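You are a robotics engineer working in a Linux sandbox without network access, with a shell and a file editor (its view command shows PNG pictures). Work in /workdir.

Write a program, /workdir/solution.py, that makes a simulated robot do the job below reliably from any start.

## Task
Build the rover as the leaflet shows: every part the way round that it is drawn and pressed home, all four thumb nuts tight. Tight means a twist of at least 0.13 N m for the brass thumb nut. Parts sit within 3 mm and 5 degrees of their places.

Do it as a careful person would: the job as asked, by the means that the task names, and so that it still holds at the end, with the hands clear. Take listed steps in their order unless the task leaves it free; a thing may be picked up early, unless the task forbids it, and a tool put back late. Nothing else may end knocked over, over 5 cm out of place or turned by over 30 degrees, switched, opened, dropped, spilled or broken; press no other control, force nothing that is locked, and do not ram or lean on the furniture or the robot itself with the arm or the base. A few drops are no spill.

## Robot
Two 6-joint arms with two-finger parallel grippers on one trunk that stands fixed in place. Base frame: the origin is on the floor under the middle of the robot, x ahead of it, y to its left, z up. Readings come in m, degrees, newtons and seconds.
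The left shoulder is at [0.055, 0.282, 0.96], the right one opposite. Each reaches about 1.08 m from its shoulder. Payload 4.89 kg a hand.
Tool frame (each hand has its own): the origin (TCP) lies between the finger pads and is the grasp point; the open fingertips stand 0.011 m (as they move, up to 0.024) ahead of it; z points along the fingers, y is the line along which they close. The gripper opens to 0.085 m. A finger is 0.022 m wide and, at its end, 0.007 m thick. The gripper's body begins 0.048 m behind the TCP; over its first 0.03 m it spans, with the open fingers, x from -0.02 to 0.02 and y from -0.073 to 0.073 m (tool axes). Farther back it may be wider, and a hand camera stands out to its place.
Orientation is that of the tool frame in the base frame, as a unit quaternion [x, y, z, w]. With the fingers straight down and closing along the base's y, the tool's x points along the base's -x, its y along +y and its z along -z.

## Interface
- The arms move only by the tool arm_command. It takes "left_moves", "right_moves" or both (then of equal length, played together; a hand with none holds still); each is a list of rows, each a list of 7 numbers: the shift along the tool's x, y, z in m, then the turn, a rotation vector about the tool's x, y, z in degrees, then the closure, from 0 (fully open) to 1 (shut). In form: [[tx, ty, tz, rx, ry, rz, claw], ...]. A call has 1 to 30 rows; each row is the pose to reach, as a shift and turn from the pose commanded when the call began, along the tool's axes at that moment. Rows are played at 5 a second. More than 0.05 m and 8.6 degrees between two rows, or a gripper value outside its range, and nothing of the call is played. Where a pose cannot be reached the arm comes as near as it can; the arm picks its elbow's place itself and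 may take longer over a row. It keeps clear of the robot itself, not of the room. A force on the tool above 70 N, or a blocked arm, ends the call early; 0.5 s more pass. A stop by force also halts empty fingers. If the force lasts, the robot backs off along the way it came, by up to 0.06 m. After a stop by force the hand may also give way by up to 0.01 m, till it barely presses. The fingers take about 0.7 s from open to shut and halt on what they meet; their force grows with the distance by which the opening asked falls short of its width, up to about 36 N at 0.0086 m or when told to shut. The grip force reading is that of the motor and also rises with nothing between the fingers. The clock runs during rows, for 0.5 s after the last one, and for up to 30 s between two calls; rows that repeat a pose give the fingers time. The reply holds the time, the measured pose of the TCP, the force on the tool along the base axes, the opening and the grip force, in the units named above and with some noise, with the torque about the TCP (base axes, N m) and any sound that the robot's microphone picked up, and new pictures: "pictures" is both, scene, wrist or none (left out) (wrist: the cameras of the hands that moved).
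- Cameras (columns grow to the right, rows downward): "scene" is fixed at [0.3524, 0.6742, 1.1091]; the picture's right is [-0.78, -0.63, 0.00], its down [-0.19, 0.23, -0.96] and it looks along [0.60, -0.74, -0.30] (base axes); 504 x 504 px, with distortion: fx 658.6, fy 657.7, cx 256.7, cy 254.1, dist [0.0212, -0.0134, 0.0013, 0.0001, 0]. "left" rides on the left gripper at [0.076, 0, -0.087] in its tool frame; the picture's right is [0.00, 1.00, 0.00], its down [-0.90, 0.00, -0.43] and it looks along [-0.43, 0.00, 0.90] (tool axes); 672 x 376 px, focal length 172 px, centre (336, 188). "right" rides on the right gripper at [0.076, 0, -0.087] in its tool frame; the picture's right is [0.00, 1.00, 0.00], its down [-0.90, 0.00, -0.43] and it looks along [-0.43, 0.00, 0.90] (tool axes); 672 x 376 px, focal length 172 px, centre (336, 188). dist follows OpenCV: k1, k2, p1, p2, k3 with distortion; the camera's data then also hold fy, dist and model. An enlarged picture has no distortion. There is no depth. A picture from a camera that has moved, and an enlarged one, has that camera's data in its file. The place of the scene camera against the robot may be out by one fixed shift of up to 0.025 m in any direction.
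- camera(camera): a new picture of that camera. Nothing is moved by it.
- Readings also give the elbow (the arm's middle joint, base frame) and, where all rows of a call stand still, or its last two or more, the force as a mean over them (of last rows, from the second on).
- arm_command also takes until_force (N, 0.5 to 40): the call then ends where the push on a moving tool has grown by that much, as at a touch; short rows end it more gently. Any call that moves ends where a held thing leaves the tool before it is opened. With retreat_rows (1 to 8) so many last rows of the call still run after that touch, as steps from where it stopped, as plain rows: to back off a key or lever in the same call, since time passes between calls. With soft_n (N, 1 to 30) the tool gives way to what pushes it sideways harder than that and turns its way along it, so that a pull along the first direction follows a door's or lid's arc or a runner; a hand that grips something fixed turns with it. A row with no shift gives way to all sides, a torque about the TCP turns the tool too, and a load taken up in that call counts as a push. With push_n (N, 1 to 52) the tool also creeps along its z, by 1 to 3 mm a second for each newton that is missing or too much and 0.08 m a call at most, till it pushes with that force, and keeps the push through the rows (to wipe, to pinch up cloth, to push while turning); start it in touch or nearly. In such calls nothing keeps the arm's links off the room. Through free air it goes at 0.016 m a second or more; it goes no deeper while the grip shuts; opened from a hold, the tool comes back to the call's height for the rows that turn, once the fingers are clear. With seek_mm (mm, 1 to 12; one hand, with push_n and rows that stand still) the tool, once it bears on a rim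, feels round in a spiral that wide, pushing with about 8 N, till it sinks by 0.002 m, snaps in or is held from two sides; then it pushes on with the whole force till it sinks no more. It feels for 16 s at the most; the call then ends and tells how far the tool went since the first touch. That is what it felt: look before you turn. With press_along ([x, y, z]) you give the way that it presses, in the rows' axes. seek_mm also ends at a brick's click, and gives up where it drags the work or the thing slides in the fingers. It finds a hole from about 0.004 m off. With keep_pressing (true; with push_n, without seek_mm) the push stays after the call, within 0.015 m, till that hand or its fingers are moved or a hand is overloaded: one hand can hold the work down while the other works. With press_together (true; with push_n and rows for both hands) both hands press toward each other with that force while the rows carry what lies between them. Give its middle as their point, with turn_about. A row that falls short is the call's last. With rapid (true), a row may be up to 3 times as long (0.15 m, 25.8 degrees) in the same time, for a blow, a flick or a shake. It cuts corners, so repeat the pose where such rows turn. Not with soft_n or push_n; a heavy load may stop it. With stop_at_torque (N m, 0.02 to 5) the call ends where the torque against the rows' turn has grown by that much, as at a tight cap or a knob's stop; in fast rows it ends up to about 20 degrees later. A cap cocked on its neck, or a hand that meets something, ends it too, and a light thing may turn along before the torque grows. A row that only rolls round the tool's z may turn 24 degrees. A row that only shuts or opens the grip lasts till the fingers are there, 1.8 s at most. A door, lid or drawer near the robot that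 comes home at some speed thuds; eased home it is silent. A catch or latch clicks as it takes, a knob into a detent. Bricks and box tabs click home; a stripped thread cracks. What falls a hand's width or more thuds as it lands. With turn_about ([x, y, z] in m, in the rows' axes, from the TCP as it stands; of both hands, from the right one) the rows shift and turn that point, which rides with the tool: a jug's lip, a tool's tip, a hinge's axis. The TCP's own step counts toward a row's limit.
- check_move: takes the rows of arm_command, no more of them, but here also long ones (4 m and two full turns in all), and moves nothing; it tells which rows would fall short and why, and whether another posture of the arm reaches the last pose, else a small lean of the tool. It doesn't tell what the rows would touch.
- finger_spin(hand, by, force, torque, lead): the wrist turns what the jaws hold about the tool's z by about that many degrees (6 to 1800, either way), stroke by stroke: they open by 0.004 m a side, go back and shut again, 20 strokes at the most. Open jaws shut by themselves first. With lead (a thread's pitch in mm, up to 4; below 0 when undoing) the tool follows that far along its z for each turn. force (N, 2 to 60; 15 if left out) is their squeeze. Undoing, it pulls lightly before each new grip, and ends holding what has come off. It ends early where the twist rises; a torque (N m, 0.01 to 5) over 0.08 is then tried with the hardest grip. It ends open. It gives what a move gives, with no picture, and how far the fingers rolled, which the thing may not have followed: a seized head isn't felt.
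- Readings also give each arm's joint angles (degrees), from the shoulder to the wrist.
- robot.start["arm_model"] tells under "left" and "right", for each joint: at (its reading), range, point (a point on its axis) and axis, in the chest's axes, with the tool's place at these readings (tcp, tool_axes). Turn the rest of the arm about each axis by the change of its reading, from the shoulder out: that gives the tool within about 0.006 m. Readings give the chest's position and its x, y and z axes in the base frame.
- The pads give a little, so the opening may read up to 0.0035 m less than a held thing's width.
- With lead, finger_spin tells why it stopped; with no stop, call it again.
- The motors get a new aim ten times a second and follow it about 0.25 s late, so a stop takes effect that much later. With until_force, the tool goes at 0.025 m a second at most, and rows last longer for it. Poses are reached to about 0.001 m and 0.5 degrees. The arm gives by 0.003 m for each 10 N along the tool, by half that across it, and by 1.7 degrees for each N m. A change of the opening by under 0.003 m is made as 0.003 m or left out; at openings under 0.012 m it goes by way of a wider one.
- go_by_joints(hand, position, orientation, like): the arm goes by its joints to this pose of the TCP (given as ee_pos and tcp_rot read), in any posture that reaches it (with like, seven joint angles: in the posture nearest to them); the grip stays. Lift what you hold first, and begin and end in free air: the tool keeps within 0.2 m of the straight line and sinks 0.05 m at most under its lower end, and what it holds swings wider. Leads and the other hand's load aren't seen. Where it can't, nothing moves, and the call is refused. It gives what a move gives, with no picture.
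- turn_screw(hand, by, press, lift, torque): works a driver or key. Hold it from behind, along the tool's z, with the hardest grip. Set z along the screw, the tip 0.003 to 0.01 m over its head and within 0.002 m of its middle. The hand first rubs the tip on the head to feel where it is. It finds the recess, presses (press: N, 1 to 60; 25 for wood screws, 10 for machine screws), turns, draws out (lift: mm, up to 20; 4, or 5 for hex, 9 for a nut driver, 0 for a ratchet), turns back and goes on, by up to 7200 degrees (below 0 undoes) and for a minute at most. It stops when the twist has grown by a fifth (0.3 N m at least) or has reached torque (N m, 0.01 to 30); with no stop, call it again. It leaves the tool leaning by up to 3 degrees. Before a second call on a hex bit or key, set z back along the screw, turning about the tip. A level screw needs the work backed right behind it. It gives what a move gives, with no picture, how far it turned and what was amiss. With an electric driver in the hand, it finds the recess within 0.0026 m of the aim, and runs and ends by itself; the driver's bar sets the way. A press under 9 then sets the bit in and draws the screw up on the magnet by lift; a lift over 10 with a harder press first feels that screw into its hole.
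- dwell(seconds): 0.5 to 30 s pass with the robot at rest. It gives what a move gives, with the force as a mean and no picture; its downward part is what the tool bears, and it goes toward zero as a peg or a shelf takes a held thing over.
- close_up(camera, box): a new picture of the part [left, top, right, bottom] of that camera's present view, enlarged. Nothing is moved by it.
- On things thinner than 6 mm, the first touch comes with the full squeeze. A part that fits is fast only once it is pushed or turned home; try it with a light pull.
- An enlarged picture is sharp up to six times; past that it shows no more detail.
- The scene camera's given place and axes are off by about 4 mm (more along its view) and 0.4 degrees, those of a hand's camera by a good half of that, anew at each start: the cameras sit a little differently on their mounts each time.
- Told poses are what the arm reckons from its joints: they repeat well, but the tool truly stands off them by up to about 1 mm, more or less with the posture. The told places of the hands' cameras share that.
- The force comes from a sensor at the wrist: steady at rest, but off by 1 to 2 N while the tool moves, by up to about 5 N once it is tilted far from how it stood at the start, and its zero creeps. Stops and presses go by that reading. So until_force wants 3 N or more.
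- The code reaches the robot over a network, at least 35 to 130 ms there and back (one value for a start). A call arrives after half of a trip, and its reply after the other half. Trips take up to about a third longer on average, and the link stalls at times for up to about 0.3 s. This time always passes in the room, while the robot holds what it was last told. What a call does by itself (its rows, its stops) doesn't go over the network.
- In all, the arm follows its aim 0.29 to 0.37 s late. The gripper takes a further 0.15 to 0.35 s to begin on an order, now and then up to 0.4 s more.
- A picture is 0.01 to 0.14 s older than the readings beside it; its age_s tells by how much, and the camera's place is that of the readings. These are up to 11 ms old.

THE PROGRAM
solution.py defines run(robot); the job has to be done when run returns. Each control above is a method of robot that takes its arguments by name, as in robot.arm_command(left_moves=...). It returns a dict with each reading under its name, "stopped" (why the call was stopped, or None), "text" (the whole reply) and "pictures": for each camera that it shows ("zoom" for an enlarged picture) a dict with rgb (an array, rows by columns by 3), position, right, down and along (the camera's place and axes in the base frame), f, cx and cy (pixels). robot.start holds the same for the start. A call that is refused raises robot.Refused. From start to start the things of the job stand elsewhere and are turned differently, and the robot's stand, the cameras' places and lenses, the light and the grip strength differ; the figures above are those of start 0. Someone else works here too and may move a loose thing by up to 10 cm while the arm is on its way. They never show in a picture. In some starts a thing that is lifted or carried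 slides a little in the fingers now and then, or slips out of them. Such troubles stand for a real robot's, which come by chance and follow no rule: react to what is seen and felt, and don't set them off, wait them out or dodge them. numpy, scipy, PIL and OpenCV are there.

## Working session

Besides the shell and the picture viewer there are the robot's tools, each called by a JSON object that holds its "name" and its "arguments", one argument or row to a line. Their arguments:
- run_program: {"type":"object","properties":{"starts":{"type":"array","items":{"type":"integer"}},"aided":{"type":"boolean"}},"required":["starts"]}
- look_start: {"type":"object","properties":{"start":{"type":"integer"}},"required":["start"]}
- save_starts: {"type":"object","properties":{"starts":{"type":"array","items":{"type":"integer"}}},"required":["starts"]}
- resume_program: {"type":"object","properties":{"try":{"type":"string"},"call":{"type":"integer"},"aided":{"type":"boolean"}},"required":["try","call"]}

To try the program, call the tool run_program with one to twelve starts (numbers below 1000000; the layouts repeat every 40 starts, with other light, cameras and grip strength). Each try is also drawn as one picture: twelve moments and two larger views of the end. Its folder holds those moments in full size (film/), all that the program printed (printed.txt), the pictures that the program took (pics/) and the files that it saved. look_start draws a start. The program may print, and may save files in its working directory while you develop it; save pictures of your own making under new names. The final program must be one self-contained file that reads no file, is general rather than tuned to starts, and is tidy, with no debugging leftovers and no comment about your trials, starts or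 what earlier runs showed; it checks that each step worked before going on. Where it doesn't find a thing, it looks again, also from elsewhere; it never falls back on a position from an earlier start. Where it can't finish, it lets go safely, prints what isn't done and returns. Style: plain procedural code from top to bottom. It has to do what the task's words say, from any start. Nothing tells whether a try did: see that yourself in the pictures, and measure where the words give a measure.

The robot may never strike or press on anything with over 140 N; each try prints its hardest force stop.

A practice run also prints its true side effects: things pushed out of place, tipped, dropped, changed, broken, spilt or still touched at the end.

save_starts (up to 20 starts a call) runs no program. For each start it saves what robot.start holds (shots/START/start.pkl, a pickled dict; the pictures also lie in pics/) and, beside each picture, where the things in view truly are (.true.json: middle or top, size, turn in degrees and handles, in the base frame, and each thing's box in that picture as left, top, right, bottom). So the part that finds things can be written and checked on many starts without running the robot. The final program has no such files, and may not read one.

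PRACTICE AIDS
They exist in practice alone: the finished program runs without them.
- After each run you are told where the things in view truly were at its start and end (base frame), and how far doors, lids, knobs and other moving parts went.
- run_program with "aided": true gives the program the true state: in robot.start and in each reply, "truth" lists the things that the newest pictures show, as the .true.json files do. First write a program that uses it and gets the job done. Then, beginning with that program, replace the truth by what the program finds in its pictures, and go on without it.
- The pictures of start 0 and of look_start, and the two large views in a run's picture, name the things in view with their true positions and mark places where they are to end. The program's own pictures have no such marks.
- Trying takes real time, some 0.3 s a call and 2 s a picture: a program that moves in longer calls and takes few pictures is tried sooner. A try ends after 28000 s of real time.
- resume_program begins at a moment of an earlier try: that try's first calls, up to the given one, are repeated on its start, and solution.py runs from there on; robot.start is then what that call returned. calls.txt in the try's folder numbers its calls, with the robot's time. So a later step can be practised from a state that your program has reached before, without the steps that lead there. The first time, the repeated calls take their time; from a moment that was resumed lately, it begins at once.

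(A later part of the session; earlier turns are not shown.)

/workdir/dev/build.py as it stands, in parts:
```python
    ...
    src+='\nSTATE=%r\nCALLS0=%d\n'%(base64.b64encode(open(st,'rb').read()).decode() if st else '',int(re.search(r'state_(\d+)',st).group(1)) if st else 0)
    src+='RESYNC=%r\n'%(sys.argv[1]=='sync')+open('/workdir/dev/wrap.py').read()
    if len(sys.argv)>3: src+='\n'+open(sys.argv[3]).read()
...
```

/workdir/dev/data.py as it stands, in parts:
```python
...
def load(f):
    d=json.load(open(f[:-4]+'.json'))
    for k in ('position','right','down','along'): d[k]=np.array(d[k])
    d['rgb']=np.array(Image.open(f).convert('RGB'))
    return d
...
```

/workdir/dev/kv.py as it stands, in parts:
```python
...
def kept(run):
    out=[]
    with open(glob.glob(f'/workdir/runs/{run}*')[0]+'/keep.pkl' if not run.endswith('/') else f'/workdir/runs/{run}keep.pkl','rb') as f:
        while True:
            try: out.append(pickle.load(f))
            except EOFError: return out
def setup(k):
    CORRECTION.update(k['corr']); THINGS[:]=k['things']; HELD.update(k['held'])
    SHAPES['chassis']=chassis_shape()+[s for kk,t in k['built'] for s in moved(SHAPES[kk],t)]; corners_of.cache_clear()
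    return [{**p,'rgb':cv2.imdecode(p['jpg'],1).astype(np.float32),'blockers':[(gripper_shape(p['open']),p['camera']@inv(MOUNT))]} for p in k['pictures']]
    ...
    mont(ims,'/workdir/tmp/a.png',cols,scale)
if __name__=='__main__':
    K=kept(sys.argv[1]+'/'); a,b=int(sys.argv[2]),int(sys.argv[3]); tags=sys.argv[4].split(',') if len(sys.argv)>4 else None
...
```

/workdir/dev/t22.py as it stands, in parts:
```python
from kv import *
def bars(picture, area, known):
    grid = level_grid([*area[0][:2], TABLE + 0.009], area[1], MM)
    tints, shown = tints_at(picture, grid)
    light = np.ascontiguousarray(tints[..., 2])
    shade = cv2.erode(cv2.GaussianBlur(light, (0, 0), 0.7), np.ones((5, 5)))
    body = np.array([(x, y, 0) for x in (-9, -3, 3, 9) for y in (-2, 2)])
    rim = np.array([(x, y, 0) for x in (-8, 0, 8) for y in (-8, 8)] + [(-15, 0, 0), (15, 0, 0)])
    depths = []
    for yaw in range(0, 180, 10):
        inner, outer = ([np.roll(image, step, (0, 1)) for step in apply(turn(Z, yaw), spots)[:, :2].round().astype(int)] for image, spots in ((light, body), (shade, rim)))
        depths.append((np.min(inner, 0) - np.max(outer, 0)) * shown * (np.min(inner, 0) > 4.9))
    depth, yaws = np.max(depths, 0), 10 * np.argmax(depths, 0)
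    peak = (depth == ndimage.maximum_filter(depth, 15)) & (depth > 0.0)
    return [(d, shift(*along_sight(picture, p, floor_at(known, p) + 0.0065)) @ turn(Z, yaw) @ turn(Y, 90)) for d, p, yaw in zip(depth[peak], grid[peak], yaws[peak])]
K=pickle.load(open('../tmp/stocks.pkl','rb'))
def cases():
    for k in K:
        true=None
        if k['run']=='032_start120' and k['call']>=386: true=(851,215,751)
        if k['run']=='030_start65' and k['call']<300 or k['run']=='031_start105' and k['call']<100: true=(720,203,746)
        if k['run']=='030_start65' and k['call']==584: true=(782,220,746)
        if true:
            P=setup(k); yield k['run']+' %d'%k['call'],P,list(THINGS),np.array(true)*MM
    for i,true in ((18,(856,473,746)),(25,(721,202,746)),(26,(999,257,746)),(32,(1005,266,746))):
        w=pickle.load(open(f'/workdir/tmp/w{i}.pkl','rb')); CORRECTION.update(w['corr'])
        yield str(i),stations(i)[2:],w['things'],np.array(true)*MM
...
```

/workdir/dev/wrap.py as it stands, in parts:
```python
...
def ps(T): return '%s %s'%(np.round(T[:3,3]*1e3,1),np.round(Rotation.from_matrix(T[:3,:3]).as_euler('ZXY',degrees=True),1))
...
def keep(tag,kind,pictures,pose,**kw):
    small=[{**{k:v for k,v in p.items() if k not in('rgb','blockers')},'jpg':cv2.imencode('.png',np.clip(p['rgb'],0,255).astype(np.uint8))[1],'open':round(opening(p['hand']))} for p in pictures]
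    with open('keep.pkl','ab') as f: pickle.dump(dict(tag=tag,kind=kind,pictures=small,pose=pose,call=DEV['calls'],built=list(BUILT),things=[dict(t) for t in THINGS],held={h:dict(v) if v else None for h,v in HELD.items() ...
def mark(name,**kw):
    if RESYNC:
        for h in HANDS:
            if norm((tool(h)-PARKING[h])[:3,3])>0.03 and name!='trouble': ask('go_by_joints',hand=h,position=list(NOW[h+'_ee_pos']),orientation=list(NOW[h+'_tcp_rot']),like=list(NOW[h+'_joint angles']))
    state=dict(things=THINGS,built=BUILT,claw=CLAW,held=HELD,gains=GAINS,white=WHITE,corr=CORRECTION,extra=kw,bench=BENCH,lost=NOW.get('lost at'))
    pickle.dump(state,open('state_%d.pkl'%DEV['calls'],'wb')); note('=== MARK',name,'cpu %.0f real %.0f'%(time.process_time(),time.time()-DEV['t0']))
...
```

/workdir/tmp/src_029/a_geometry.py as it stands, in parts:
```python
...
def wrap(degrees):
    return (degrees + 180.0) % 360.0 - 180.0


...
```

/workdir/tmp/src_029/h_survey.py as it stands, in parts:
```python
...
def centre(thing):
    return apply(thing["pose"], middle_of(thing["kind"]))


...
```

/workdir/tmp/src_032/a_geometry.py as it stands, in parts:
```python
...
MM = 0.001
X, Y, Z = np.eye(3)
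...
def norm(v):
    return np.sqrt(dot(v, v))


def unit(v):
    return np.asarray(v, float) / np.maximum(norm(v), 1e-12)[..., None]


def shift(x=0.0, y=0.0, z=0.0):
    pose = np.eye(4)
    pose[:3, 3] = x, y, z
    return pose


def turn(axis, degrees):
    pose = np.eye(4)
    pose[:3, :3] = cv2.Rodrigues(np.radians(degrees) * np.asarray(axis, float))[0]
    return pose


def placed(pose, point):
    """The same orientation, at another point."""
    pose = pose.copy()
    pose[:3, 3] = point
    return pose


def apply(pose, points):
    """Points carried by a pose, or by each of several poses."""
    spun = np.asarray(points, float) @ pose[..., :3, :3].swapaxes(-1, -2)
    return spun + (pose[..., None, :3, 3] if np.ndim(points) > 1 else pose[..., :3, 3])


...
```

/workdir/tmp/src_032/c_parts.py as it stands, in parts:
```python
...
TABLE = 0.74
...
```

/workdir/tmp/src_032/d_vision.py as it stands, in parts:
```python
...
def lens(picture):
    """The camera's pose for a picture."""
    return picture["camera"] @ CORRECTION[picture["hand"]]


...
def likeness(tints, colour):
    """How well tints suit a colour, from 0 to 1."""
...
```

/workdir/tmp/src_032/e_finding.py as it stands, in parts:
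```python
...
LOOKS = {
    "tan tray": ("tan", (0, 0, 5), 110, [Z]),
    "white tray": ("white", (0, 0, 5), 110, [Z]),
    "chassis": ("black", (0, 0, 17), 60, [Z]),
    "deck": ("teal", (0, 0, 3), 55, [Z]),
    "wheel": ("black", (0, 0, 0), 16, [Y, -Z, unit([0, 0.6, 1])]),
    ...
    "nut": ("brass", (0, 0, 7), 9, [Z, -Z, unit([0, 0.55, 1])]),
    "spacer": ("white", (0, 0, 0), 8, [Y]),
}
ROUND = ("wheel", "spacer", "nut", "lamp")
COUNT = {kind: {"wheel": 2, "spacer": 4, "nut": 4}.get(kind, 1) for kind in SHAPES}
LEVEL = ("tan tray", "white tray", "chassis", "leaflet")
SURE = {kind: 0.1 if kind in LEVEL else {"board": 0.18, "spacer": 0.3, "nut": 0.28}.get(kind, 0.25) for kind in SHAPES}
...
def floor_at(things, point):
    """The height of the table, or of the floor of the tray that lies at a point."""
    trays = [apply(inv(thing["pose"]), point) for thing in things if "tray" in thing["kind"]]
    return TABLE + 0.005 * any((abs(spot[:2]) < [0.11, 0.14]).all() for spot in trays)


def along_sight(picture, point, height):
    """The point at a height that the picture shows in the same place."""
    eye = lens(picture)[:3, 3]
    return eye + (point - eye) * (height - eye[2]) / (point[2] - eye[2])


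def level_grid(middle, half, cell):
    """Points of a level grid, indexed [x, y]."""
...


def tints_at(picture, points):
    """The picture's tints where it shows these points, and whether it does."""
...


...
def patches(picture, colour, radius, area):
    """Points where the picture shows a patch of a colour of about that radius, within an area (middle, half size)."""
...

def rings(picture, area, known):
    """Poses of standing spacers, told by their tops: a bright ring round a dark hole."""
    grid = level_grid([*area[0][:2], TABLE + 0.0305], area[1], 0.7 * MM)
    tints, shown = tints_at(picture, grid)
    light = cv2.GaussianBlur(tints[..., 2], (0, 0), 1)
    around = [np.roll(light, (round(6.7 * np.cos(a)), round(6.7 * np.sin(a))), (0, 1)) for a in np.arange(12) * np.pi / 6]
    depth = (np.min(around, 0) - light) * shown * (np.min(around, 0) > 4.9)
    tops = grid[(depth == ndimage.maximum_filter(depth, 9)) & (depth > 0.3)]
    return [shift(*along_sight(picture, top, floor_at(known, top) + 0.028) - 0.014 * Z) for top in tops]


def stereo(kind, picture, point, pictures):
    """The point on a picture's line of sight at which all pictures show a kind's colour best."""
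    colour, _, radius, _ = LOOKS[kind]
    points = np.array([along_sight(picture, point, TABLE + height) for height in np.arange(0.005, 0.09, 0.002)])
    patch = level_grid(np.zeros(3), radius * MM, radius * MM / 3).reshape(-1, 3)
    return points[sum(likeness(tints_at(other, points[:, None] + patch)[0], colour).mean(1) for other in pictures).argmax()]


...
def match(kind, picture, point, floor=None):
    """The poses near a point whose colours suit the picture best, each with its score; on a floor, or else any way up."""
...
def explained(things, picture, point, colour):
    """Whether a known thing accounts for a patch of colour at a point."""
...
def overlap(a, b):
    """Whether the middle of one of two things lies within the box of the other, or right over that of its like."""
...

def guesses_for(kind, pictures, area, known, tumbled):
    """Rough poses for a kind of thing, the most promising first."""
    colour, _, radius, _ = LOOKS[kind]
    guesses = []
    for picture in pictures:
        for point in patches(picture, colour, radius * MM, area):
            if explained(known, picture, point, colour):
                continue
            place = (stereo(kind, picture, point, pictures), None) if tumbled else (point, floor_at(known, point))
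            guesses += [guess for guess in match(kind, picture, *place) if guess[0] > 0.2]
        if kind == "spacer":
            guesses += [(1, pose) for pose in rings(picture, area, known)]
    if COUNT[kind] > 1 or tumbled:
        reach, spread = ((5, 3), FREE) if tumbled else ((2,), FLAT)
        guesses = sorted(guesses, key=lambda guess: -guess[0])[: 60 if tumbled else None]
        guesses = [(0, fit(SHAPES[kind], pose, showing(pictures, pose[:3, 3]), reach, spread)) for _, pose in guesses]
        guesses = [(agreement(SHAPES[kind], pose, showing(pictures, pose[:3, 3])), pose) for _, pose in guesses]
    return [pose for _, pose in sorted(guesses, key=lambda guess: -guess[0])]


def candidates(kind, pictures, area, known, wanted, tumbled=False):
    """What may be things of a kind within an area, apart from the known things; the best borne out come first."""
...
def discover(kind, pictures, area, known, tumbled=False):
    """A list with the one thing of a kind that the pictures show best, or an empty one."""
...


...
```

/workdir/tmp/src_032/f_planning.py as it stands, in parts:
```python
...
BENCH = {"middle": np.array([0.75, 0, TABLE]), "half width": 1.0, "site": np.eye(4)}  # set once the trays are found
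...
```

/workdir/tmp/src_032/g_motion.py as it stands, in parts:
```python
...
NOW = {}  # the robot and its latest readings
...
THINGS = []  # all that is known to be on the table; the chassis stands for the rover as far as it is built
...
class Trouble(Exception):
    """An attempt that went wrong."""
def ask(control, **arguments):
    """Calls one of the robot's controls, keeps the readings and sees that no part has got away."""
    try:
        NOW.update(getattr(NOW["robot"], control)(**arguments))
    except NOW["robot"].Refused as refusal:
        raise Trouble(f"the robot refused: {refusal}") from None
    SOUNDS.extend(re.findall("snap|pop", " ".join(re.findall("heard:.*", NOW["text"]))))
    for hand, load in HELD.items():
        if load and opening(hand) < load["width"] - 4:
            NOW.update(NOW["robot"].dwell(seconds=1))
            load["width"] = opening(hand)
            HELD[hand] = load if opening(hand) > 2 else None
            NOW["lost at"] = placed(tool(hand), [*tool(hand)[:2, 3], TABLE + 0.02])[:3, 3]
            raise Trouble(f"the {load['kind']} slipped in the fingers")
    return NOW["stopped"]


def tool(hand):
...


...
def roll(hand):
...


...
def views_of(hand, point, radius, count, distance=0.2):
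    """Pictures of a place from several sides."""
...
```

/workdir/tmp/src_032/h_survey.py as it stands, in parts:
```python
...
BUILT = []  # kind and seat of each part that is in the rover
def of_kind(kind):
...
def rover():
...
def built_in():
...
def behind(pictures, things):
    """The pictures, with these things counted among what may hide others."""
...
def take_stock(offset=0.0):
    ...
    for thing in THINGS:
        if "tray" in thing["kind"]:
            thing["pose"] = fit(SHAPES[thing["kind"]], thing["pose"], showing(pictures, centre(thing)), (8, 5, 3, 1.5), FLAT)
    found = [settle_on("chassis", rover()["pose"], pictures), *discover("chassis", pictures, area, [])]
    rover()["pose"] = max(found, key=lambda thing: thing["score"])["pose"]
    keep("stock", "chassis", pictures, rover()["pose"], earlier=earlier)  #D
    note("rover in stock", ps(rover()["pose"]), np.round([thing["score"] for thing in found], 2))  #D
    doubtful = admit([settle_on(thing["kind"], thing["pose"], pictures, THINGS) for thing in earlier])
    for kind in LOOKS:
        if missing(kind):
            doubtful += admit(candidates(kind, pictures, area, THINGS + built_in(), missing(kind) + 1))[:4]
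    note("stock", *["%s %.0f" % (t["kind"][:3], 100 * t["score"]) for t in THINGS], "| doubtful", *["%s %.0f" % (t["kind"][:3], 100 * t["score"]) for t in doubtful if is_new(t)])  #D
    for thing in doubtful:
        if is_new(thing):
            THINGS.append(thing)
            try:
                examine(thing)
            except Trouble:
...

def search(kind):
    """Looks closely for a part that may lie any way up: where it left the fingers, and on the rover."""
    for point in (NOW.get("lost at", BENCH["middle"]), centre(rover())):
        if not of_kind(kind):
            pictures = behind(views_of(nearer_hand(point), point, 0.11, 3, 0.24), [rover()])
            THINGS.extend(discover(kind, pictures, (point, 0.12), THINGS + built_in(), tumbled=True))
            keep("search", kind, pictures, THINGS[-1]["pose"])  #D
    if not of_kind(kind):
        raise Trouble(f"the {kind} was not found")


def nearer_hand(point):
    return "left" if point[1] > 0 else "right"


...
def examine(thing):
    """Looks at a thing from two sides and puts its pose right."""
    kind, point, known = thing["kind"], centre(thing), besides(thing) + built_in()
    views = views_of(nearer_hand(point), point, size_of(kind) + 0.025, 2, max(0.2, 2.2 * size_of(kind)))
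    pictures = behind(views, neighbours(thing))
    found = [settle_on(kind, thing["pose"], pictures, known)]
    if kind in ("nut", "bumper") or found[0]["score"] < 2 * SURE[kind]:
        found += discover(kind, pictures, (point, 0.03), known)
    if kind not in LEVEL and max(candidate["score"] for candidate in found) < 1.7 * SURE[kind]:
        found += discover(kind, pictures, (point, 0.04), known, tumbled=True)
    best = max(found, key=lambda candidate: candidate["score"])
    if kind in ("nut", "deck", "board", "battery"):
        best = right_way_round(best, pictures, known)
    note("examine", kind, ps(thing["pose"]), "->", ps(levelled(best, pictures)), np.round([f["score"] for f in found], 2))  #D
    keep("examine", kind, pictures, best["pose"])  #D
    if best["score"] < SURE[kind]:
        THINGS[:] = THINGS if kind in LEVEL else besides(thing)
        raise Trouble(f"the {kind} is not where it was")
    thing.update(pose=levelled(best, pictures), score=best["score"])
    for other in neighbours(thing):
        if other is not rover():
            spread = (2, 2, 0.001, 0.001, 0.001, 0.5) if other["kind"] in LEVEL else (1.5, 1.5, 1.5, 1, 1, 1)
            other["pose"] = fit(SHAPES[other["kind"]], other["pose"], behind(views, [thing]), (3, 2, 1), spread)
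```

View /workdir/tmp/a.png

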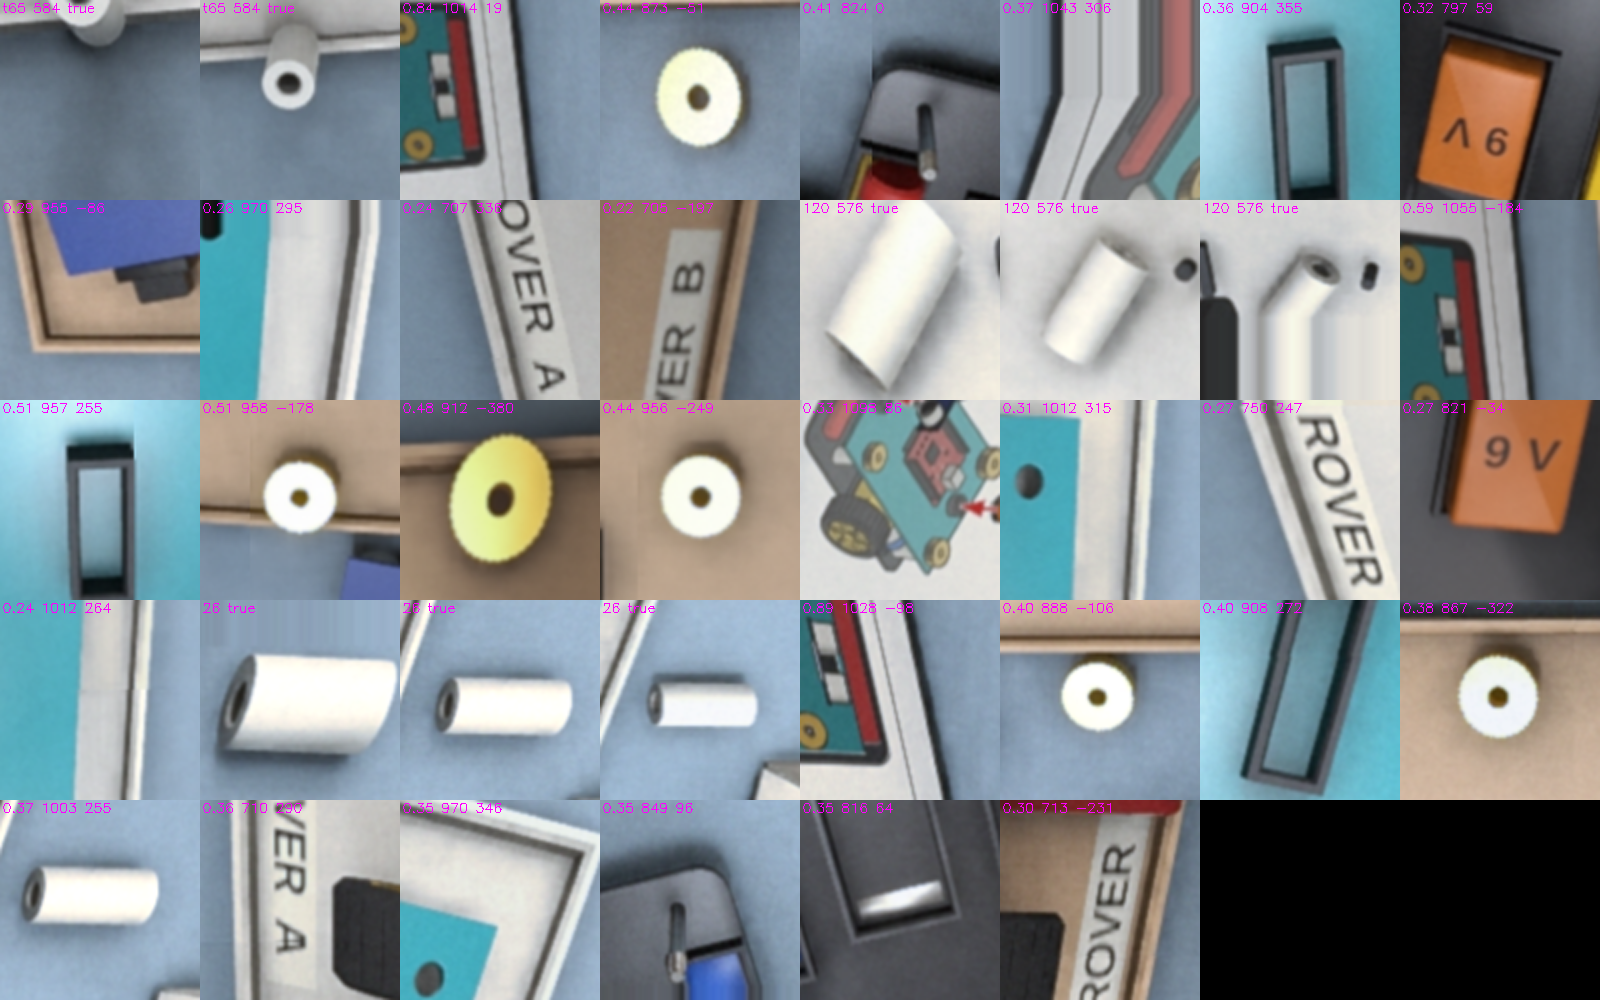

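```bash
cd /workdir/dev; python - <<'E'
import re
s=open('t22.py').read()
a=s.index('def bars'); b=s.index('K=pickle')
s=s[:a]+'''def bars(picture, area, known):
    grid = level_grid([*area[0][:2], TABLE + 0.009], area[1], MM)
    tints, shown = tints_at(picture, grid)
    light, depths = cv2.GaussianBlur(tints[..., 2], (0, 0), 0.5), []
    boxes = [(0, 0, 9, 2.5), (-15, 0, 3, 1), (15, 0, 3, 1)] + [(x, y, 1, 2.5) for x in (-8, 0, 8) for y in (-8, 8)]
    for yaw in range(0, 180, 10):
        window = apply(turn(Z, -yaw), level_grid(np.zeros(3), 19, 1))[..., :2]
        body, *rim = (cv2.erode(light, np.uint8((abs(window - box[:2]) <= box[2:]).all(-1))) for box in boxes)
        depths.append((body - np.max(rim, 0)) * (body > 4.9))
    depth, yaws = np.max(depths, 0) * shown * (likeness(tints, "white") > 0.3), 10 * np.argmax(depths, 0)
    peak = (depth == ndimage.maximum_filter(depth, 15)) & (depth > 0.02)
    return [(d, shift(*along_sight(picture, p, floor_at(known, p) + 0.0065)) @ turn(Z, yaw) @ turn(Y, 90)) for d, p, yaw in zip(depth[peak], grid[peak], yaws[peak])]
'''+s[b:]
s=s.replace("        if k['run']=='030_start65' and k['call']==584: true=(782,220,746)\n","")
open('t22.py','w').write(s)
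E
python t22.py
```

```text
030_start65 42 58 hits ['0.59', '0.53'] others ['0.57(1014,19)', '0.57(1015,29)', '0.50(1015,22)', '0.47(1014,12)', '0.37(838,105)'] n>.05: 40 3.5s
030_start65 214 46 hits ['0.57', '0.50'] others ['0.52(1013,26)', '0.50(1012,18)', '0.46(1014,18)', '0.30(1012,6)', '0.29(1013,16)'] n>.05: 41 3.5s
031_start105 42 59 hits ['0.59', '0.51'] others ['0.61(1013,20)', '0.57(1014,30)', '0.45(1012,18)', '0.34(1012,9)', '0.33(836,106)'] n>.05: 45 3.2s
031_start105 89 56 hits ['0.60', '0.52'] others ['0.57(1014,33)', '0.54(1013,24)', '0.40(1013,22)', '0.40(1012,12)', '0.36(1012,7)'] n>.05: 41 3.5s
032_start120 386 46 hits ['0.36', '0.13'] others ['0.80(1054,-168)', '0.41(1055,-165)', '0.21(1006,336)', '0.20(1011,213)', '0.18(1014,174)'] n>.05: 32 3.1s
032_start120 467 47 hits ['0.35', '0.14'] others ['0.41(1054,-177)', '0.31(1055,-180)', '0.27(1006,335)', '0.27(1055,-165)', '0.19(1012,203)'] n>.05: 40 3.3s
032_start120 526 42 hits ['0.34', '0.14'] others ['0.51(1055,-171)', '0.48(1054,-166)', '0.25(1013,202)', '0.18(1006,335)', '0.17(1013,300)'] n>.05: 29 3.3s
032_start120 576 58 hits ['0.19', '0.18', '0.16'] others ['0.45(1055,-186)', '0.14(1054,-166)', '0.14(1054,-158)', '0.14(1013,192)', '0.13(1013,205)'] n>.05: 33 3.3s
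032_start120 625 48 hits ['0.19', '0.14', '0.14'] others ['0.18(1004,337)', '0.16(1054,-176)', '0.16(1054,-175)', '0.16(1015,239)', '0.15(1052,-164)'] n>.05: 36 3.1s
032_start120 670 48 hits ['0.35', '0.15'] others ['0.74(1054,-166)', '0.50(1055,-179)', '0.21(1003,338)', '0.19(1013,203)', '0.18(1014,176)'] n>.05: 35 3.2s
032_start120 738 48 hits ['0.30', '0.14'] others ['0.63(1054,-176)', '0.45(1055,-171)', '0.25(1006,336)', '0.23(1012,202)', '0.17(1005,337)'] n>.05: 30 3.0s
032_start120 797 48 hits ['0.35', '0.14'] others ['0.41(1054,-166)', '0.19(1006,336)', '0.18(1013,201)', '0.15(1014,197)', '0.15(1055,-179)'] n>.05: 35 3.3s
032_start120 843 40 hits ['0.21', '0.15', '0.13'] others ['0.18(1013,266)', '0.16(1055,-165)', '0.15(1011,253)', '0.15(1013,309)', '0.13(1013,294)'] n>.05: 26 3.1s
032_start120 888 52 hits ['0.24', '0.16', '0.11'] others ['0.18(1004,336)', '0.16(1052,-177)', '0.14(1057,-159)', '0.13(1012,292)', '0.13(1012,293)'] n>.05: 31 3.4s
18 58 hits ['0.57'] others ['0.65(973,-4)', '0.63(973,-17)', '0.53(973,-14)', '0.49(973,0)', '0.24(974,-36)'] n>.05: 44 3.2s
25 57 hits ['0.58', '0.50'] others ['0.54(1011,28)', '0.46(1010,18)', '0.41(1009,11)', '0.38(1010,22)', '0.36(1010,12)'] n>.05: 46 3.0s
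26 66 hits ['0.38', '0.36'] others ['0.59(1028,-97)', '0.51(1027,-108)', '0.35(1006,252)', '0.28(948,194)', '0.28(971,317)'] n>.05: 49 3.2s
32 62 hits ['0.74', '0.58'] others ['0.76(1022,-59)', '0.55(1022,-64)', '0.42(1022,-58)', '0.39(1022,-76)', '0.22(962,239)'] n>.05: 36 3.0s
```

```bash
cd /workdir/dev; python - <<'E'
s=open('t22.py').read()
s=s.replace("boxes = [(0, 0, 9, 2.5), (-15, 0, 3, 1), (15, 0, 3, 1)] + [(x, y, 1, 2.5) for x in (-8, 0, 8) for y in (-8, 8)]","boxes = [(0, 0, 9, 2.5)] + [box for a in (-1, 1) for b in (-1, 1) for box in ((15 * a, 2.5 * b, 3, 0.7), (7 * a, 8 * b, 1, 2.5))]")
open('t22.py','w').write(s)
E
python t22.py
```

```text
030_start65 42 18 hits ['0.58', '0.53'] others ['0.34(838,105)', '0.26(959,432)', '0.15(958,433)', '0.09(704,350)', '0.07(718,338)'] n>.05: 10 3.5s
030_start65 214 11 hits ['0.58', '0.49'] others ['0.26(826,2)', '0.26(759,225)', '0.21(959,432)', '0.14(957,434)', '0.06(817,43)'] n>.05: 7 3.2s
031_start105 42 15 hits ['0.61', '0.51'] others ['0.33(836,106)', '0.30(960,432)', '0.15(957,435)', '0.12(1048,261)', '0.10(1048,309)'] n>.05: 11 3.1s
031_start105 89 20 hits ['0.61', '0.52'] others ['0.36(837,106)', '0.29(960,432)', '0.18(959,433)', '0.17(1047,308)', '0.08(711,328)'] n>.05: 10 3.3s
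032_start120 386 21 hits ['0.28', '0.11'] others ['0.23(1010,332)', '0.13(1008,336)', '0.06(965,198)', '0.05(1064,84)', '0.04(963,208)'] n>.05: 5 3.1s
032_start120 467 22 hits ['0.29', '0.13'] others ['0.30(1010,332)', '0.19(1009,333)', '0.05(954,198)', '0.05(955,198)', '0.05(959,198)'] n>.05: 4 3.2s
032_start120 526 24 hits ['0.30', '0.13'] others ['0.32(1010,332)', '0.15(1008,334)', '0.08(954,198)', '0.08(955,198)', '0.07(964,198)'] n>.05: 7 3.1s
032_start120 576 18 hits ['0.18', '0.14', '0.13'] others ['0.20(1007,334)', '0.09(857,17)', '0.07(1007,335)', '0.06(747,249)', '0.06(1057,-14)'] n>.05: 8 2.6s
032_start120 625 62 hits ['0.17', '0.14', '0.13'] others ['0.13(1008,334)', '0.11(1013,229)', '0.11(1013,230)', '0.11(1013,231)', '0.11(1013,232)'] n>.05: 49 2.4s
032_start120 670 19 hits ['0.28', '0.12'] others ['0.24(1010,333)', '0.16(1008,333)', '0.05(963,198)', '0.05(964,198)', '0.04(960,208)'] n>.05: 6 2.4s
032_start120 738 19 hits ['0.28', '0.13'] others ['0.26(1010,333)', '0.15(1008,334)', '0.05(1066,92)', '0.04(1060,101)', '0.04(1060,102)'] n>.05: 4 2.2s
032_start120 797 18 hits ['0.30', '0.13'] others ['0.32(1010,333)', '0.17(1007,334)', '0.07(959,207)', '0.07(960,207)', '0.04(1054,-164)'] n>.05: 6 2.3s
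032_start120 843 23 hits ['0.19', '0.10', '0.08'] others ['0.23(1009,332)', '0.07(1008,335)', '0.07(1060,104)', '0.07(1060,105)', '0.06(859,16)'] n>.05: 8 2.1s
032_start120 888 37 hits ['0.22', '0.13', '0.13'] others ['0.12(1013,234)', '0.11(1005,334)', '0.10(1012,288)', '0.10(956,201)', '0.10(958,201)'] n>.05: 18 2.3s
18 40 hits ['0.57'] others ['0.30(909,434)', '0.29(663,435)', '0.20(661,434)', '0.13(907,436)', '0.10(971,275)'] n>.05: 29 2.1s
25 20 hits ['0.60', '0.51'] others ['0.36(835,105)', '0.23(958,433)', '0.15(955,437)', '0.15(835,104)', '0.07(715,247)'] n>.05: 12 2.1s
26 40 hits ['0.37', '0.35', '0.34', '0.34', '0.34'] others ['0.27(851,94)', '0.20(972,345)', '0.15(880,-44)', '0.14(854,96)', '0.11(971,344)'] n>.05: 18 2.1s
32 22 hits ['0.74', '0.58'] others ['0.23(958,386)', '0.20(720,300)', '0.15(958,385)', '0.13(717,291)', '0.08(954,210)'] n>.05: 12 2.0s
```

```bash
cd /workdir/dev; python - <<'E'
from ed import *
p='/workdir/src/e_finding.py'
s=open(p).read()
a=s.index('def rings('); b=s.index('def stereo(')
s=s[:a]+'''def rings(picture, area, known, rise):
    """Scores and poses of spacers that stand so high over the floor, told by their tops: a bright ring round a dark hole."""
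    grid = level_grid([*area[0][:2], TABLE + 0.0305 + rise], area[1], 0.7 * MM)
    tints, shown = tints_at(picture, grid)
    light = cv2.GaussianBlur(tints[..., 2], (0, 0), 1)
    around = [np.roll(light, (round(6.7 * np.cos(a)), round(6.7 * np.sin(a))), (0, 1)) for a in np.arange(12) * np.pi / 6]
    depth = (np.min(around, 0) - light) * shown * (np.min(around, 0) > 4.9)
    peak = (depth == ndimage.maximum_filter(depth, 9)) & (depth > 0.3)
    tops = [along_sight(picture, top, floor_at(known, top) + 0.028 + rise) for top in grid[peak]]
    return [(score, shift(*top - 0.014 * Z)) for score, top in zip(depth[peak], tops)]


def bars(picture, area, known, rise):
    """The same for lying spacers: a bright bar with shade all round it, which shows on the white tray too."""
    grid = level_grid([*area[0][:2], TABLE + 0.009 + rise], area[1], MM)
    tints, shown = tints_at(picture, grid)
    light, depths = cv2.GaussianBlur(tints[..., 2], (0, 0), 0.5), []
    boxes = [box for a in (-1, 1) for b in (-1, 1) for box in ((15 * a, 2.5 * b, 3, 0.7), (7 * a, 8 * b, 1, 2.5))]
    for yaw in range(0, 180, 10):
        window = apply(turn(Z, -yaw), level_grid(np.zeros(3), 19, 1))[..., :2]
        bar, *rim = (cv2.erode(light, np.uint8((abs(window - box[:2]) <= box[2:]).all(-1))) for box in [(0, 0, 9, 2.5), *boxes])
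        depths.append((bar - np.max(rim, 0)) * (bar > 4.9))
    depth, yaws = np.max(depths, 0) * shown * (likeness(tints, "white") > 0.3), 10 * np.argmax(depths, 0)
    peak = (depth == ndimage.maximum_filter(depth, 15)) & (depth > 0.04)
    middles = [along_sight(picture, middle, floor_at(known, middle) + 0.0065 + rise) for middle in grid[peak]]
    return [(score, shift(*middle) @ turn(Z, yaw) @ turn(Y, 90)) for score, middle, yaw in zip(depth[peak], middles, yaws[peak])]


'''+s[b:]
a=s.index('def guesses_for('); b=s.index('    if COUNT[kind] > 1 or tumbled:')
s=s[:a]+'''def sightings(kind, picture, pictures, area, known, tumbled):
    """Scores and rough poses for what one of the pictures shows of a kind of thing."""
    if kind == "spacer":
        rises = (0, 0.015, 0.03, 0.05) if tumbled else (0,)
        return [guess for rise in rises for finder in (rings, bars) for guess in finder(picture, area, known, rise)]
    colour, _, radius, _ = LOOKS[kind]
    points = [point for point in patches(picture, colour, radius * MM, area) if not explained(known, picture, point, colour)]
    places = [(stereo(kind, picture, point, pictures), None) if tumbled else (point, floor_at(known, point)) for point in points]
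    return [guess for place in places for guess in match(kind, picture, *place) if guess[0] > 0.2]


def guesses_for(kind, pictures, area, known, tumbled):
    """Rough poses for a kind of thing, the most promising first."""
    guesses = [guess for picture in pictures for guess in sightings(kind, picture, pictures, area, known, tumbled)]
'''+s[b:]
s=s.replace('''    "spacer": ("white", (0, 0, 0), 8, [Y]),\n''','')
open(p,'w').write(s)
p='/workdir/src/h_survey.py'
s=open(p).read()
s=s.replace("    for kind in LOOKS:\n        if missing","    for kind in [*LOOKS, \"spacer\"]:\n        if missing")
open(p,'w').write(s)
E
cat > t15.py <<'E'
from kv import *
K=pickle.load(open('../tmp/stocks.pkl','rb'))
TRUE={'030_start65':{42:[(706,357,758),(982,436,754),(720,203,746),(763,232,762)],214:[(706,357,758),(982,436,754),(720,203,746),(763,232,762)]}}
for c in (380,423,466,509,544,584): TRUE['030_start65'][c]=[(763,232,762)]
TRUE['032_start120']={c:[(851,215,751)] for c in (467,526,576,625,670,738,797,843,888)}
TRUE['032_start120'].update({c:[(950,143,759),(871,236,759),(805,277,758),(842,329,758)] for c in (44,126)}); TRUE['032_start120'][386]=[(950,143,759),(851,215,751)]
for k in K[int(sys.argv[1])::int(sys.argv[2])]:
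    if k['run'].startswith('031'): continue
    P=setup(k); true=np.array(TRUE[k['run']][k['call']])*1e-3 if k['run'] in TRUE else np.array([p[:3,3] for p in k['later']])
    mid=np.mean([t['pose'][:3,3] for t in THINGS if 'tray' in t['kind']],0); area=mid+0.015*Z,np.array([.22,.48])
    known=[t for t in THINGS if t['kind'] in LEVEL]+[t for t in k['earlier'] if t['kind']!='spacer']+[{'kind':kk,'pose':k['pose']@T} for kk,T in k['built']]
    t0=time.time(); F=[f for f in candidates('spacer',P,area,known,len(true)+1) if f['score']>0.15]
    s=''
    for f in F:
        d=norm(true-f['pose'][:3,3]).min(); s+=' %s%.2f'%('' if d<0.008 else 'X(%.0f,%.0f,%.0f u%.1f)'%(*f['pose'][:3,3]*1e3,abs(f['pose'][2,2])),f['score'])
    miss=[p for p in true if not any(norm(p-f['pose'][:3,3])<0.008 for f in F)]
    print(k['run'],k['call'],len(true),s,'MISS' if miss else '',np.round(np.array(miss)*1e3).tolist() or '','%.0fs'%(time.time()-t0),flush=True)
E
(python t15.py 0 2 > ../tmp/o0.txt & python t15.py 1 2 > ../tmp/o1.txt; wait); sort ../tmp/o0.txt ../tmp/o1.txt | cut -c1-220
```

```text
029_start40 42 4  0.49 0.46 0.45 0.37 X(752,334,748 u0.1)0.16   7s
029_start47 137 4  0.46 0.38 0.37 0.37   7s
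029_start47 42 4  0.42 0.37 0.31 0.30 X(757,326,754 u0.0)0.19 X(845,37,752 u0.1)0.17   7s
029_start52 42 4  0.46 0.43 0.43 0.43 X(717,-235,759 u1.0)0.17 X(828,238,758 u1.0)0.16 X(832,330,760 u1.0)0.16 X(829,292,759 u1.0)0.16 X(832,387,758 u1.0)0.16 X(865,35,751 u0.1)0.15   7s
029_start55 42 4  0.44 0.42 0.38 0.31 X(878,12,750 u0.1)0.21 X(748,299,752 u0.2)0.16 X(874,225,758 u1.0)0.16 X(873,374,760 u1.0)0.15   6s
029_start55 79 4  0.47 0.46 0.46 0.40 X(769,-236,764 u1.0)0.17 X(1010,382,752 u0.1)0.16   7s
030_start65 214 4  0.38 0.31 0.26 0.24 X(828,-1,749 u0.1)0.15   7s
030_start65 380 1  0.26 X(699,329,752 u0.1)0.15   6s
030_start65 42 4  0.45 0.42 0.39 0.34 X(835,101,752 u0.1)0.21 X(718,338,753 u0.1)0.16   7s
030_start65 423 1  X(758,227,755 u1.0)0.23 X(824,425,759 u1.0)0.16 MISS [[763.0, 232.0, 762.0]] 6s
030_start65 466 1  0.29 X(756,224,750 u0.1)0.20 X(1034,138,747 u0.2)0.15   6s
030_start65 509 1  0.32 X(710,-179,758 u1.0)0.19 X(957,436,750 u0.0)0.15   6s
030_start65 544 1  0.38 X(823,368,758 u1.0)0.16   6s
030_start65 584 1  X(784,235,764 u1.0)0.50 MISS [[763.0, 232.0, 762.0]] 6s
030_start67 216 4  0.42 0.34 0.28 0.25 X(702,382,760 u1.0)0.15   6s
030_start67 324 2  0.39 0.30   6s
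030_start67 42 4  0.44 0.41 0.39 0.34 X(604,246,753 u0.0)0.16 X(705,335,760 u1.0)0.15   6s
030_start71 135 4  0.48 0.46 0.45 0.41 X(762,275,760 u1.0)0.21 X(960,60,753 u0.0)0.19 X(966,-95,745 u0.0)0.19 X(966,-112,746 u0.2)0.15   7s
030_start71 42 4  0.48 0.46 0.46 0.46 X(658,296,763 u1.0)0.19 X(763,275,762 u1.0)0.15 X(960,179,750 u0.1)0.15   7s
030_start73 322 1  0.36 X(865,88,754 u1.0)0.20   6s
030_start73 42 4  0.42 0.42 0.42 0.26 X(1084,-211,744 u0.1)0.15   7s
032_start120 126 4  0.52 0.46 0.44 0.32 X(873,223,762 u1.0)0.22 X(872,324,760 u1.0)0.22 X(1059,102,751 u0.0)0.20 X(872,277,759 u1.0)0.17 X(872,269,759 u1.0)0.16   7s
032_start120 386 2  0.39 0.33 X(873,315,760 u1.0)0.16 X(873,175,759 u1.0)0.16 X(873,222,760 u1.0)0.16 X(873,231,757 u1.0)0.16   6s
032_start120 44 4  0.52 0.44 0.43 0.38 X(753,334,749 u0.1)0.18 X(873,269,759 u1.0)0.17 X(872,326,759 u1.0)0.16 X(873,223,762 u1.0)0.16   6s
032_start120 467 1  0.37 X(780,-100,754 u1.0)0.17 X(872,222,758 u1.0)0.17 X(873,326,761 u1.0)0.16   6s
032_start120 526 1  0.33 X(780,-100,754 u1.0)0.17 X(874,221,760 u1.0)0.15 X(1008,334,752 u0.1)0.15   6s
032_start120 576 1  0.38 X(1058,-15,746 u0.1)0.16 X(871,216,757 u1.0)0.16 X(748,249,750 u0.1)0.15   6s
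032_start120 625 1  0.34 X(787,1,759 u1.0)0.32 X(1016,287,751 u0.0)0.19 X(757,223,759 u1.0)0.18 X(1013,252,753 u0.0)0.18 X(1004,337,751 u0.1)0.17 X(1015,230,750 u0.0)0.16 X(1013,214,752 u0.1)0.15 X(1016,185,749 u0.0)0.15
032_start120 670 1  0.23 X(872,231,757 u1.0)0.17 X(872,316,761 u1.0)0.17 X(873,326,762 u1.0)0.16 X(781,-100,752 u1.0)0.16 X(1010,333,752 u0.0)0.15   6s
032_start120 738 1  0.35 X(780,-100,753 u1.0)0.15 X(873,327,757 u1.0)0.15   6s
032_start120 797 1  0.36 X(873,326,761 u1.0)0.17 X(873,316,760 u1.0)0.16   6s
032_start120 843 1  0.37 X(1060,102,748 u0.0)0.22 X(875,270,758 u1.0)0.17 X(749,255,751 u0.0)0.16 X(1010,333,751 u0.0)0.16   6s
032_start120 888 1  0.36 X(1012,306,755 u0.0)0.17 X(1015,197,751 u0.0)0.17 X(1013,287,751 u0.0)0.15 X(1015,219,750 u0.0)0.15 X(867,272,760 u1.0)0.15   6s
032_start54 43 5  0.45 0.44 0.41 0.29 X(905,-10,751 u0.0)0.20 X(901,108,744 u0.1)0.17 X(864,270,763 u1.0)0.15   7s
032_start70 208 4  0.48 0.47 0.42 0.41   7s
032_start70 44 5  0.45 0.42 0.38 0.33 MISS [[760.0, -197.0, 749.0]] 7s
032_start75 142 4  0.48 0.48 0.46 0.43 X(860,330,759 u1.0)0.17 X(994,398,758 u1.0)0.16   6s
032_start75 44 4  0.47 0.44 0.40 0.38 X(899,32,747 u0.0)0.18 X(860,330,758 u1.0)0.15 X(883,97,752 u1.0)0.15   7s
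```

```bash
cd /workdir/dev; python - <<'E'
from ed import *
p='/workdir/src/h_survey.py'
s=open(p).read()
s=s.replace('''    if best["score"] < SURE[kind]:
        THINGS[:]''','''    if best["score"] < SURE[kind] or any(overlap(best, part) for part in built_in()):
        THINGS[:]''')
a=s.index('def search('); b=s.index('def nearer_hand')
s=s[:a]+'''def search(kind):
    """Looks closely for a part that may lie any way up: along the way that it was carried, and on the rover."""
    for point in [*NOW.get("lost between", [BENCH["middle"]]), centre(rover())]:
        if not of_kind(kind):
            pictures = behind(views_of(nearer_hand(point), point, 0.11, 3, 0.24), [rover()])
            THINGS.extend(discover(kind, pictures, (point, 0.12), THINGS + built_in(), tumbled=True))
            keep("search", kind, pictures, THINGS[-1]["pose"])  #D
    if not of_kind(kind):
        raise Trouble(f"the {kind} was not found")


'''+s[b:]
open(p,'w').write(s)
p='/workdir/src/g_motion.py'
s=open(p).read()
s=s.replace('''            NOW["lost at"] = placed(tool(hand), [*tool(hand)[:2, 3], TABLE + 0.02])[:3, 3]
''','''            NOW["lost between"] = np.linspace(*([*pose[:2, 3], TABLE + 0.02] for pose in (tool(hand), NOW["picked from"])), 3)
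''')
open(p,'w').write(s)
p='/workdir/dev/wrap.py'
s=open(p).read().replace("'lost at'","'lost between'")
open(p,'w').write(s)
E
cat > t24.py <<'E'
from kv import *
import core
def replay(k):
    P=setup(k); BUILT[:]=k['built']
    core.views_of=lambda *a,**kw:P
    look=lens(P[0]); 
    th=min(of_kind(k['kind']),key=lambda t:norm(np.cross(unit(centre(t)-look[:3,3]),unit(look[:3,:3]@np.r_[(np.array([336,188])-P[0]['centre'])/P[0]['f'],1]))))
    print(k['call'],'was',ps(k['pose']),end='  ||  ')
    try: examine(th)
    except Trouble as t: print('   ',t)
if __name__=='__main__':
  for run in sys.argv[2:]:
    for k in kept(run+'/'):
        if k['tag']=='examine' and k['kind']==sys.argv[1]: replay(k)
E
(python t24.py spacer 032_start120 > ../tmp/o0.txt & python t24.py spacer 030_start65 031_start105 032_start70 > ../tmp/o1.txt; wait); cat ../tmp/o0.txt ../tmp/o1.txt | grep -v "^  " | sed 's/examine spacer//; s/  */ /g' | awk -F'\\|\\|' '{split($2,a,"->"); print substr($1,1,32), "||", a[2]}' | cut -c1-200
```

```text
131 was [950.1 143.1 758.5] [ 1. ||  [950. 143.1 758.6] [-22.28 0. 0. ] [0.5 0.5 0.5]
314 was [870.9 235.9 758.9] [0.3 ||  [871. 235.8 758.9] [-15.44 -0. 0. ] [0.51 0.51 0.51]
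333 was [805.1 277.3 757.9] [18. ||  [804.9 277.1 757.8] [18.02 0. -0. ] [0.5 0.5 0.5]
352 was [841.7 328.6 757.9] [5.1 ||  [841.9 328.2 757.8] [ 7.26 0. -0. ] [0.48 0.48 0.47]
391 was [950.1 143.2 758.6] [38. ||  [950.1 143.2 758.6] [37.81 0. -0. ] [0.52 0.52]
395 was [1015.9 201.5 750.9] [ 1 ||  [1015. 201.5 751.9] [ 0.23 90. 0. ] [0.23]
399 was [752.1 251.4 750. ] [ 85 ||  [752.1 251.3 750.1] [ 0.09 90. 0. ] [0.21]
403 was [752. 332.3 751.3] [ 110 ||  [752. 332.2 751.1] [ 0.09 90. 0. ] [0.16]
412 was [949.9 143.3 758.3] [1.2 ||  [950. 143.1 758.3] [0.6 0. 0. ] [0.51 0.51 0.5 ]
471 was [964.1 339. 749.9] [143. ||  [964.3 339.6 748.6] [90.06 90. 0. ] [0.1]
475 was [751. 242.6 749.6] [-100 ||  [751. 242.5 749.9] [-99.17 67.6 100.31] [0.19]
479 was [751.1 225.2 752.2] [-91 ||  [750.8 225.1 752.4] [-0.92 90. 0. ] [0.13]
483 was [1012.4 198.3 756.3] [-9 ||  [1012.5 197.9 755.9] [ 0.2 90. 0. ] [0.2]
531 was [1014.4 182.6 755.4] [88 ||  [1014.4 182.8 755.2] [-179.75 90. 0. ] [0.18]
535 was [ 756.3 -261.8 752.7] [  ||  [ 756.3 -261.8 752.7] [ 87.88 80.51 -88.03] [0.15]
539 was [759. 210.1 796.4] [-124 ||  [751.8 242.4 750.7] [ 103.59 72.2 -102.66] [0.22]
549 was [759.9 210.9 798.2] [ 12 ||  [759.2 210.8 798.8] [-94.46 2.77 112.04] [0.2]
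580 was [1010.7 310.7 756.6] [ 3 ||  [1010.9 310.8 756.4] [ 0.05 90. 0. ] [0.14]
584 was [1012. 310.7 758.3] [-15 ||  [1010.7 277.3 760.1] [ 94.4 50.46 -93.96] [0.19]
592 was [1013.3 280.4 754.4] [-3 ||  [1011.6 310.9 756.6] [-138.04 72.45 -28.49] [0.18]
629 was [1011.5 318. 761.1] [-14 ||  [1010.7 280.8 758. ] [ 5.6 74.79 -17.32] [0.15]
637 was [1013.3 290.2 755.1] [ - ||  [1011.6 319.3 759.7] [-174.71 57.35 11.31] [0.16]
678 was [1015.1 291.1 751.5] [-9 ||  [1015.1 291.1 751.7] [-91.4 74.73 -88.23] [0.26]
682 was [751.7 335.4 751.3] [ 7. ||  [751.6 335.3 751.6] [-36.01 73.33 36.63] [0.09]
686 was [1018.5 143.8 747.1] [ 1 ||  [1019.7 144.1 746.2] [ 119.03 73.44 -116.03] [0.04]
690 was [754.2 246.3 754. ] [ 14 ||  [754.3 246.2 754.1] [ 149.25 76.96 -161.12] [0.13]
694 was [751.6 225.6 751.7] [ 82 ||  [751.4 225.9 752.2] [-89.25 57.22 88.73] [0.22]
742 was [959.8 339.5 750.1] [19. ||  [959.9 339.6 750.1] [11.38 67.5 75.91] [0.12]
746 was [ 755.4 -263.6 747.3] [- ||  [ 755.3 -263.5 747. ] [-125.11 61.12 126.17] [-0.]
750 was [751.2 245.8 750.2] [ 16 ||  [751.2 245.8 749.5] [ 135.05 86.41 -139.23] [0.21]
754 was [750.7 335.3 745.7] [ 21 ||  [751.3 335.3 747.8] [ 8.32 77.39 -7.38] [-0.01]
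802 was [1015. 198. 752.3] [-90. ||  [1015.1 197.9 752.3] [-90.3 73.26 90.59] [0.18]
806 was [751.7 253.5 751. ] [-11 ||  [751.7 227.8 751.1] [ 95.66 86.34 -95.36] [0.23]
816 was [751.5 250.7 751.6] [-85 ||  [751.5 250.6 751.6] [-0.14 90. 0. ] [0.31]
847 was [1014.5 214.2 753.5] [-1 ||  [1014.5 214.1 753.6] [ 0.06 90. 0. ] [0.22]
851 was [1014. 297.9 753.8] [-16 ||  [1012.3 253.9 755. ] [-169.32 79.18 171.91] [0.15]
859 was [968.8 333. 796.7] [148. ||  [1014.4 272.7 750.3] [90.11 0. 90. ] [0.21 0.34]
892 was [ 754.1 -297.5 753.5] [- ||  [ 754.1 -297.5 753.4] [-74.8 63.87 71.95] [0.23]
896 was [ 755.2 -263. 744.4] [-7 ||  [ 755.2 -262.9 744.3] [-79.59 47.42 73.64] [0.08]
900 was [759.3 137.2 752.5] [-16 ||  [759.5 137.1 751.8] [89.94 90. 0. ] [0.14]
904 was [968.4 339.6 749.7] [ 1. ||  [967.1 339.7 749.6] [ 3.32 69. 86. ] [0.14]
276 was [705.8 357.3 758.4] [-3. ||  [706. 357.2 758.4] [-2.91 0. 0. ] [0.45 0.45 0.46]
295 was [982. 435.8 754. ] [-18. ||  [982. 435.8 754. ] [-18.57 -0. 0. ] [0.49 0.49 0.49]
326 was [720.3 202.5 746.2] [-10 ||  [720.2 202.5 746.2] [77.69 -0. 90. ] [0.4 0.43 0.41]
517 was [ 705.4 -164.4 753.4] [  ||  [ 705.4 -164.5 752.5] [-131.89 83.25 133.55] [0.16]
552 was [763.3 231.5 761.6] [ 12 ||  [763.3 231.5 761.6] [ 12.59 0.66 -13.63] [0.5 0.5 0.49]
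598 was [781.9 219.7 745.9] [87. ||  [781.9 219.7 745.9] [84.42 -0. 90. ] [0.42 0.42 0.42]
612 was [705.4 186.5 745.8] [-59 ||  [705.4 186.5 745.8] [120.21 -0. 90. ] [0.41 0.41 0.42]
626 was [705.8 186.4 745.8] [ 60 ||  [705.8 186.4 745.7] [-29.2 90. 0. ] [0.42 0.41 0.42]
640 was [ 704.5 -332.7 746.4] [- ||  [ 704.5 -332.5 746.3] [ 0.31 16.72 90.49] [0.36 0.36 0.36]
46 was [720.4 202.6 746.3] [ 89. ||  [720.4 202.5 746.2] [-102.46 57.16 -90.06] [0.41 0.41 0.41]
93 was [765.8 234. 759.9] [ 1.94 ||  [765.9 234. 759.9] [ 0.09 -7.43 -0.26] [0.47 0.46 0.47]
97 was [720.9 202.2 746.3] [-102 ||  [720.6 202.4 746.6] [80.67 14.86 87.97] [0.34 0.34 0.34]
48 was [ 760.2 -196.5 749. ] [-6 ||  [ 760.5 -165.5 749.4] [-88.01 66.04 103.29] [0.07]
296 was [871.6 351.7 758.4] [0.6 ||  [871.7 351.4 758.4] [1.3 0. 0. ] [0.47 0.47 0.48]
315 was [853.1 256.2 758.8] [22. ||  [853.2 256.3 758.9] [ 7.68 -0. 0. ] [0.49 0.5 0.49]
334 was [852.4 421.8 758.6] [-19 ||  [852.5 421.6 758.6] [-19.98 0. 0. ] [0.49 0.48 0.49]
353 was [742.3 335.7 758.3] [19. ||  [742.4 335.7 758.3] [20.1 -0. 0. ] [0.47 0.47 0.46]
```

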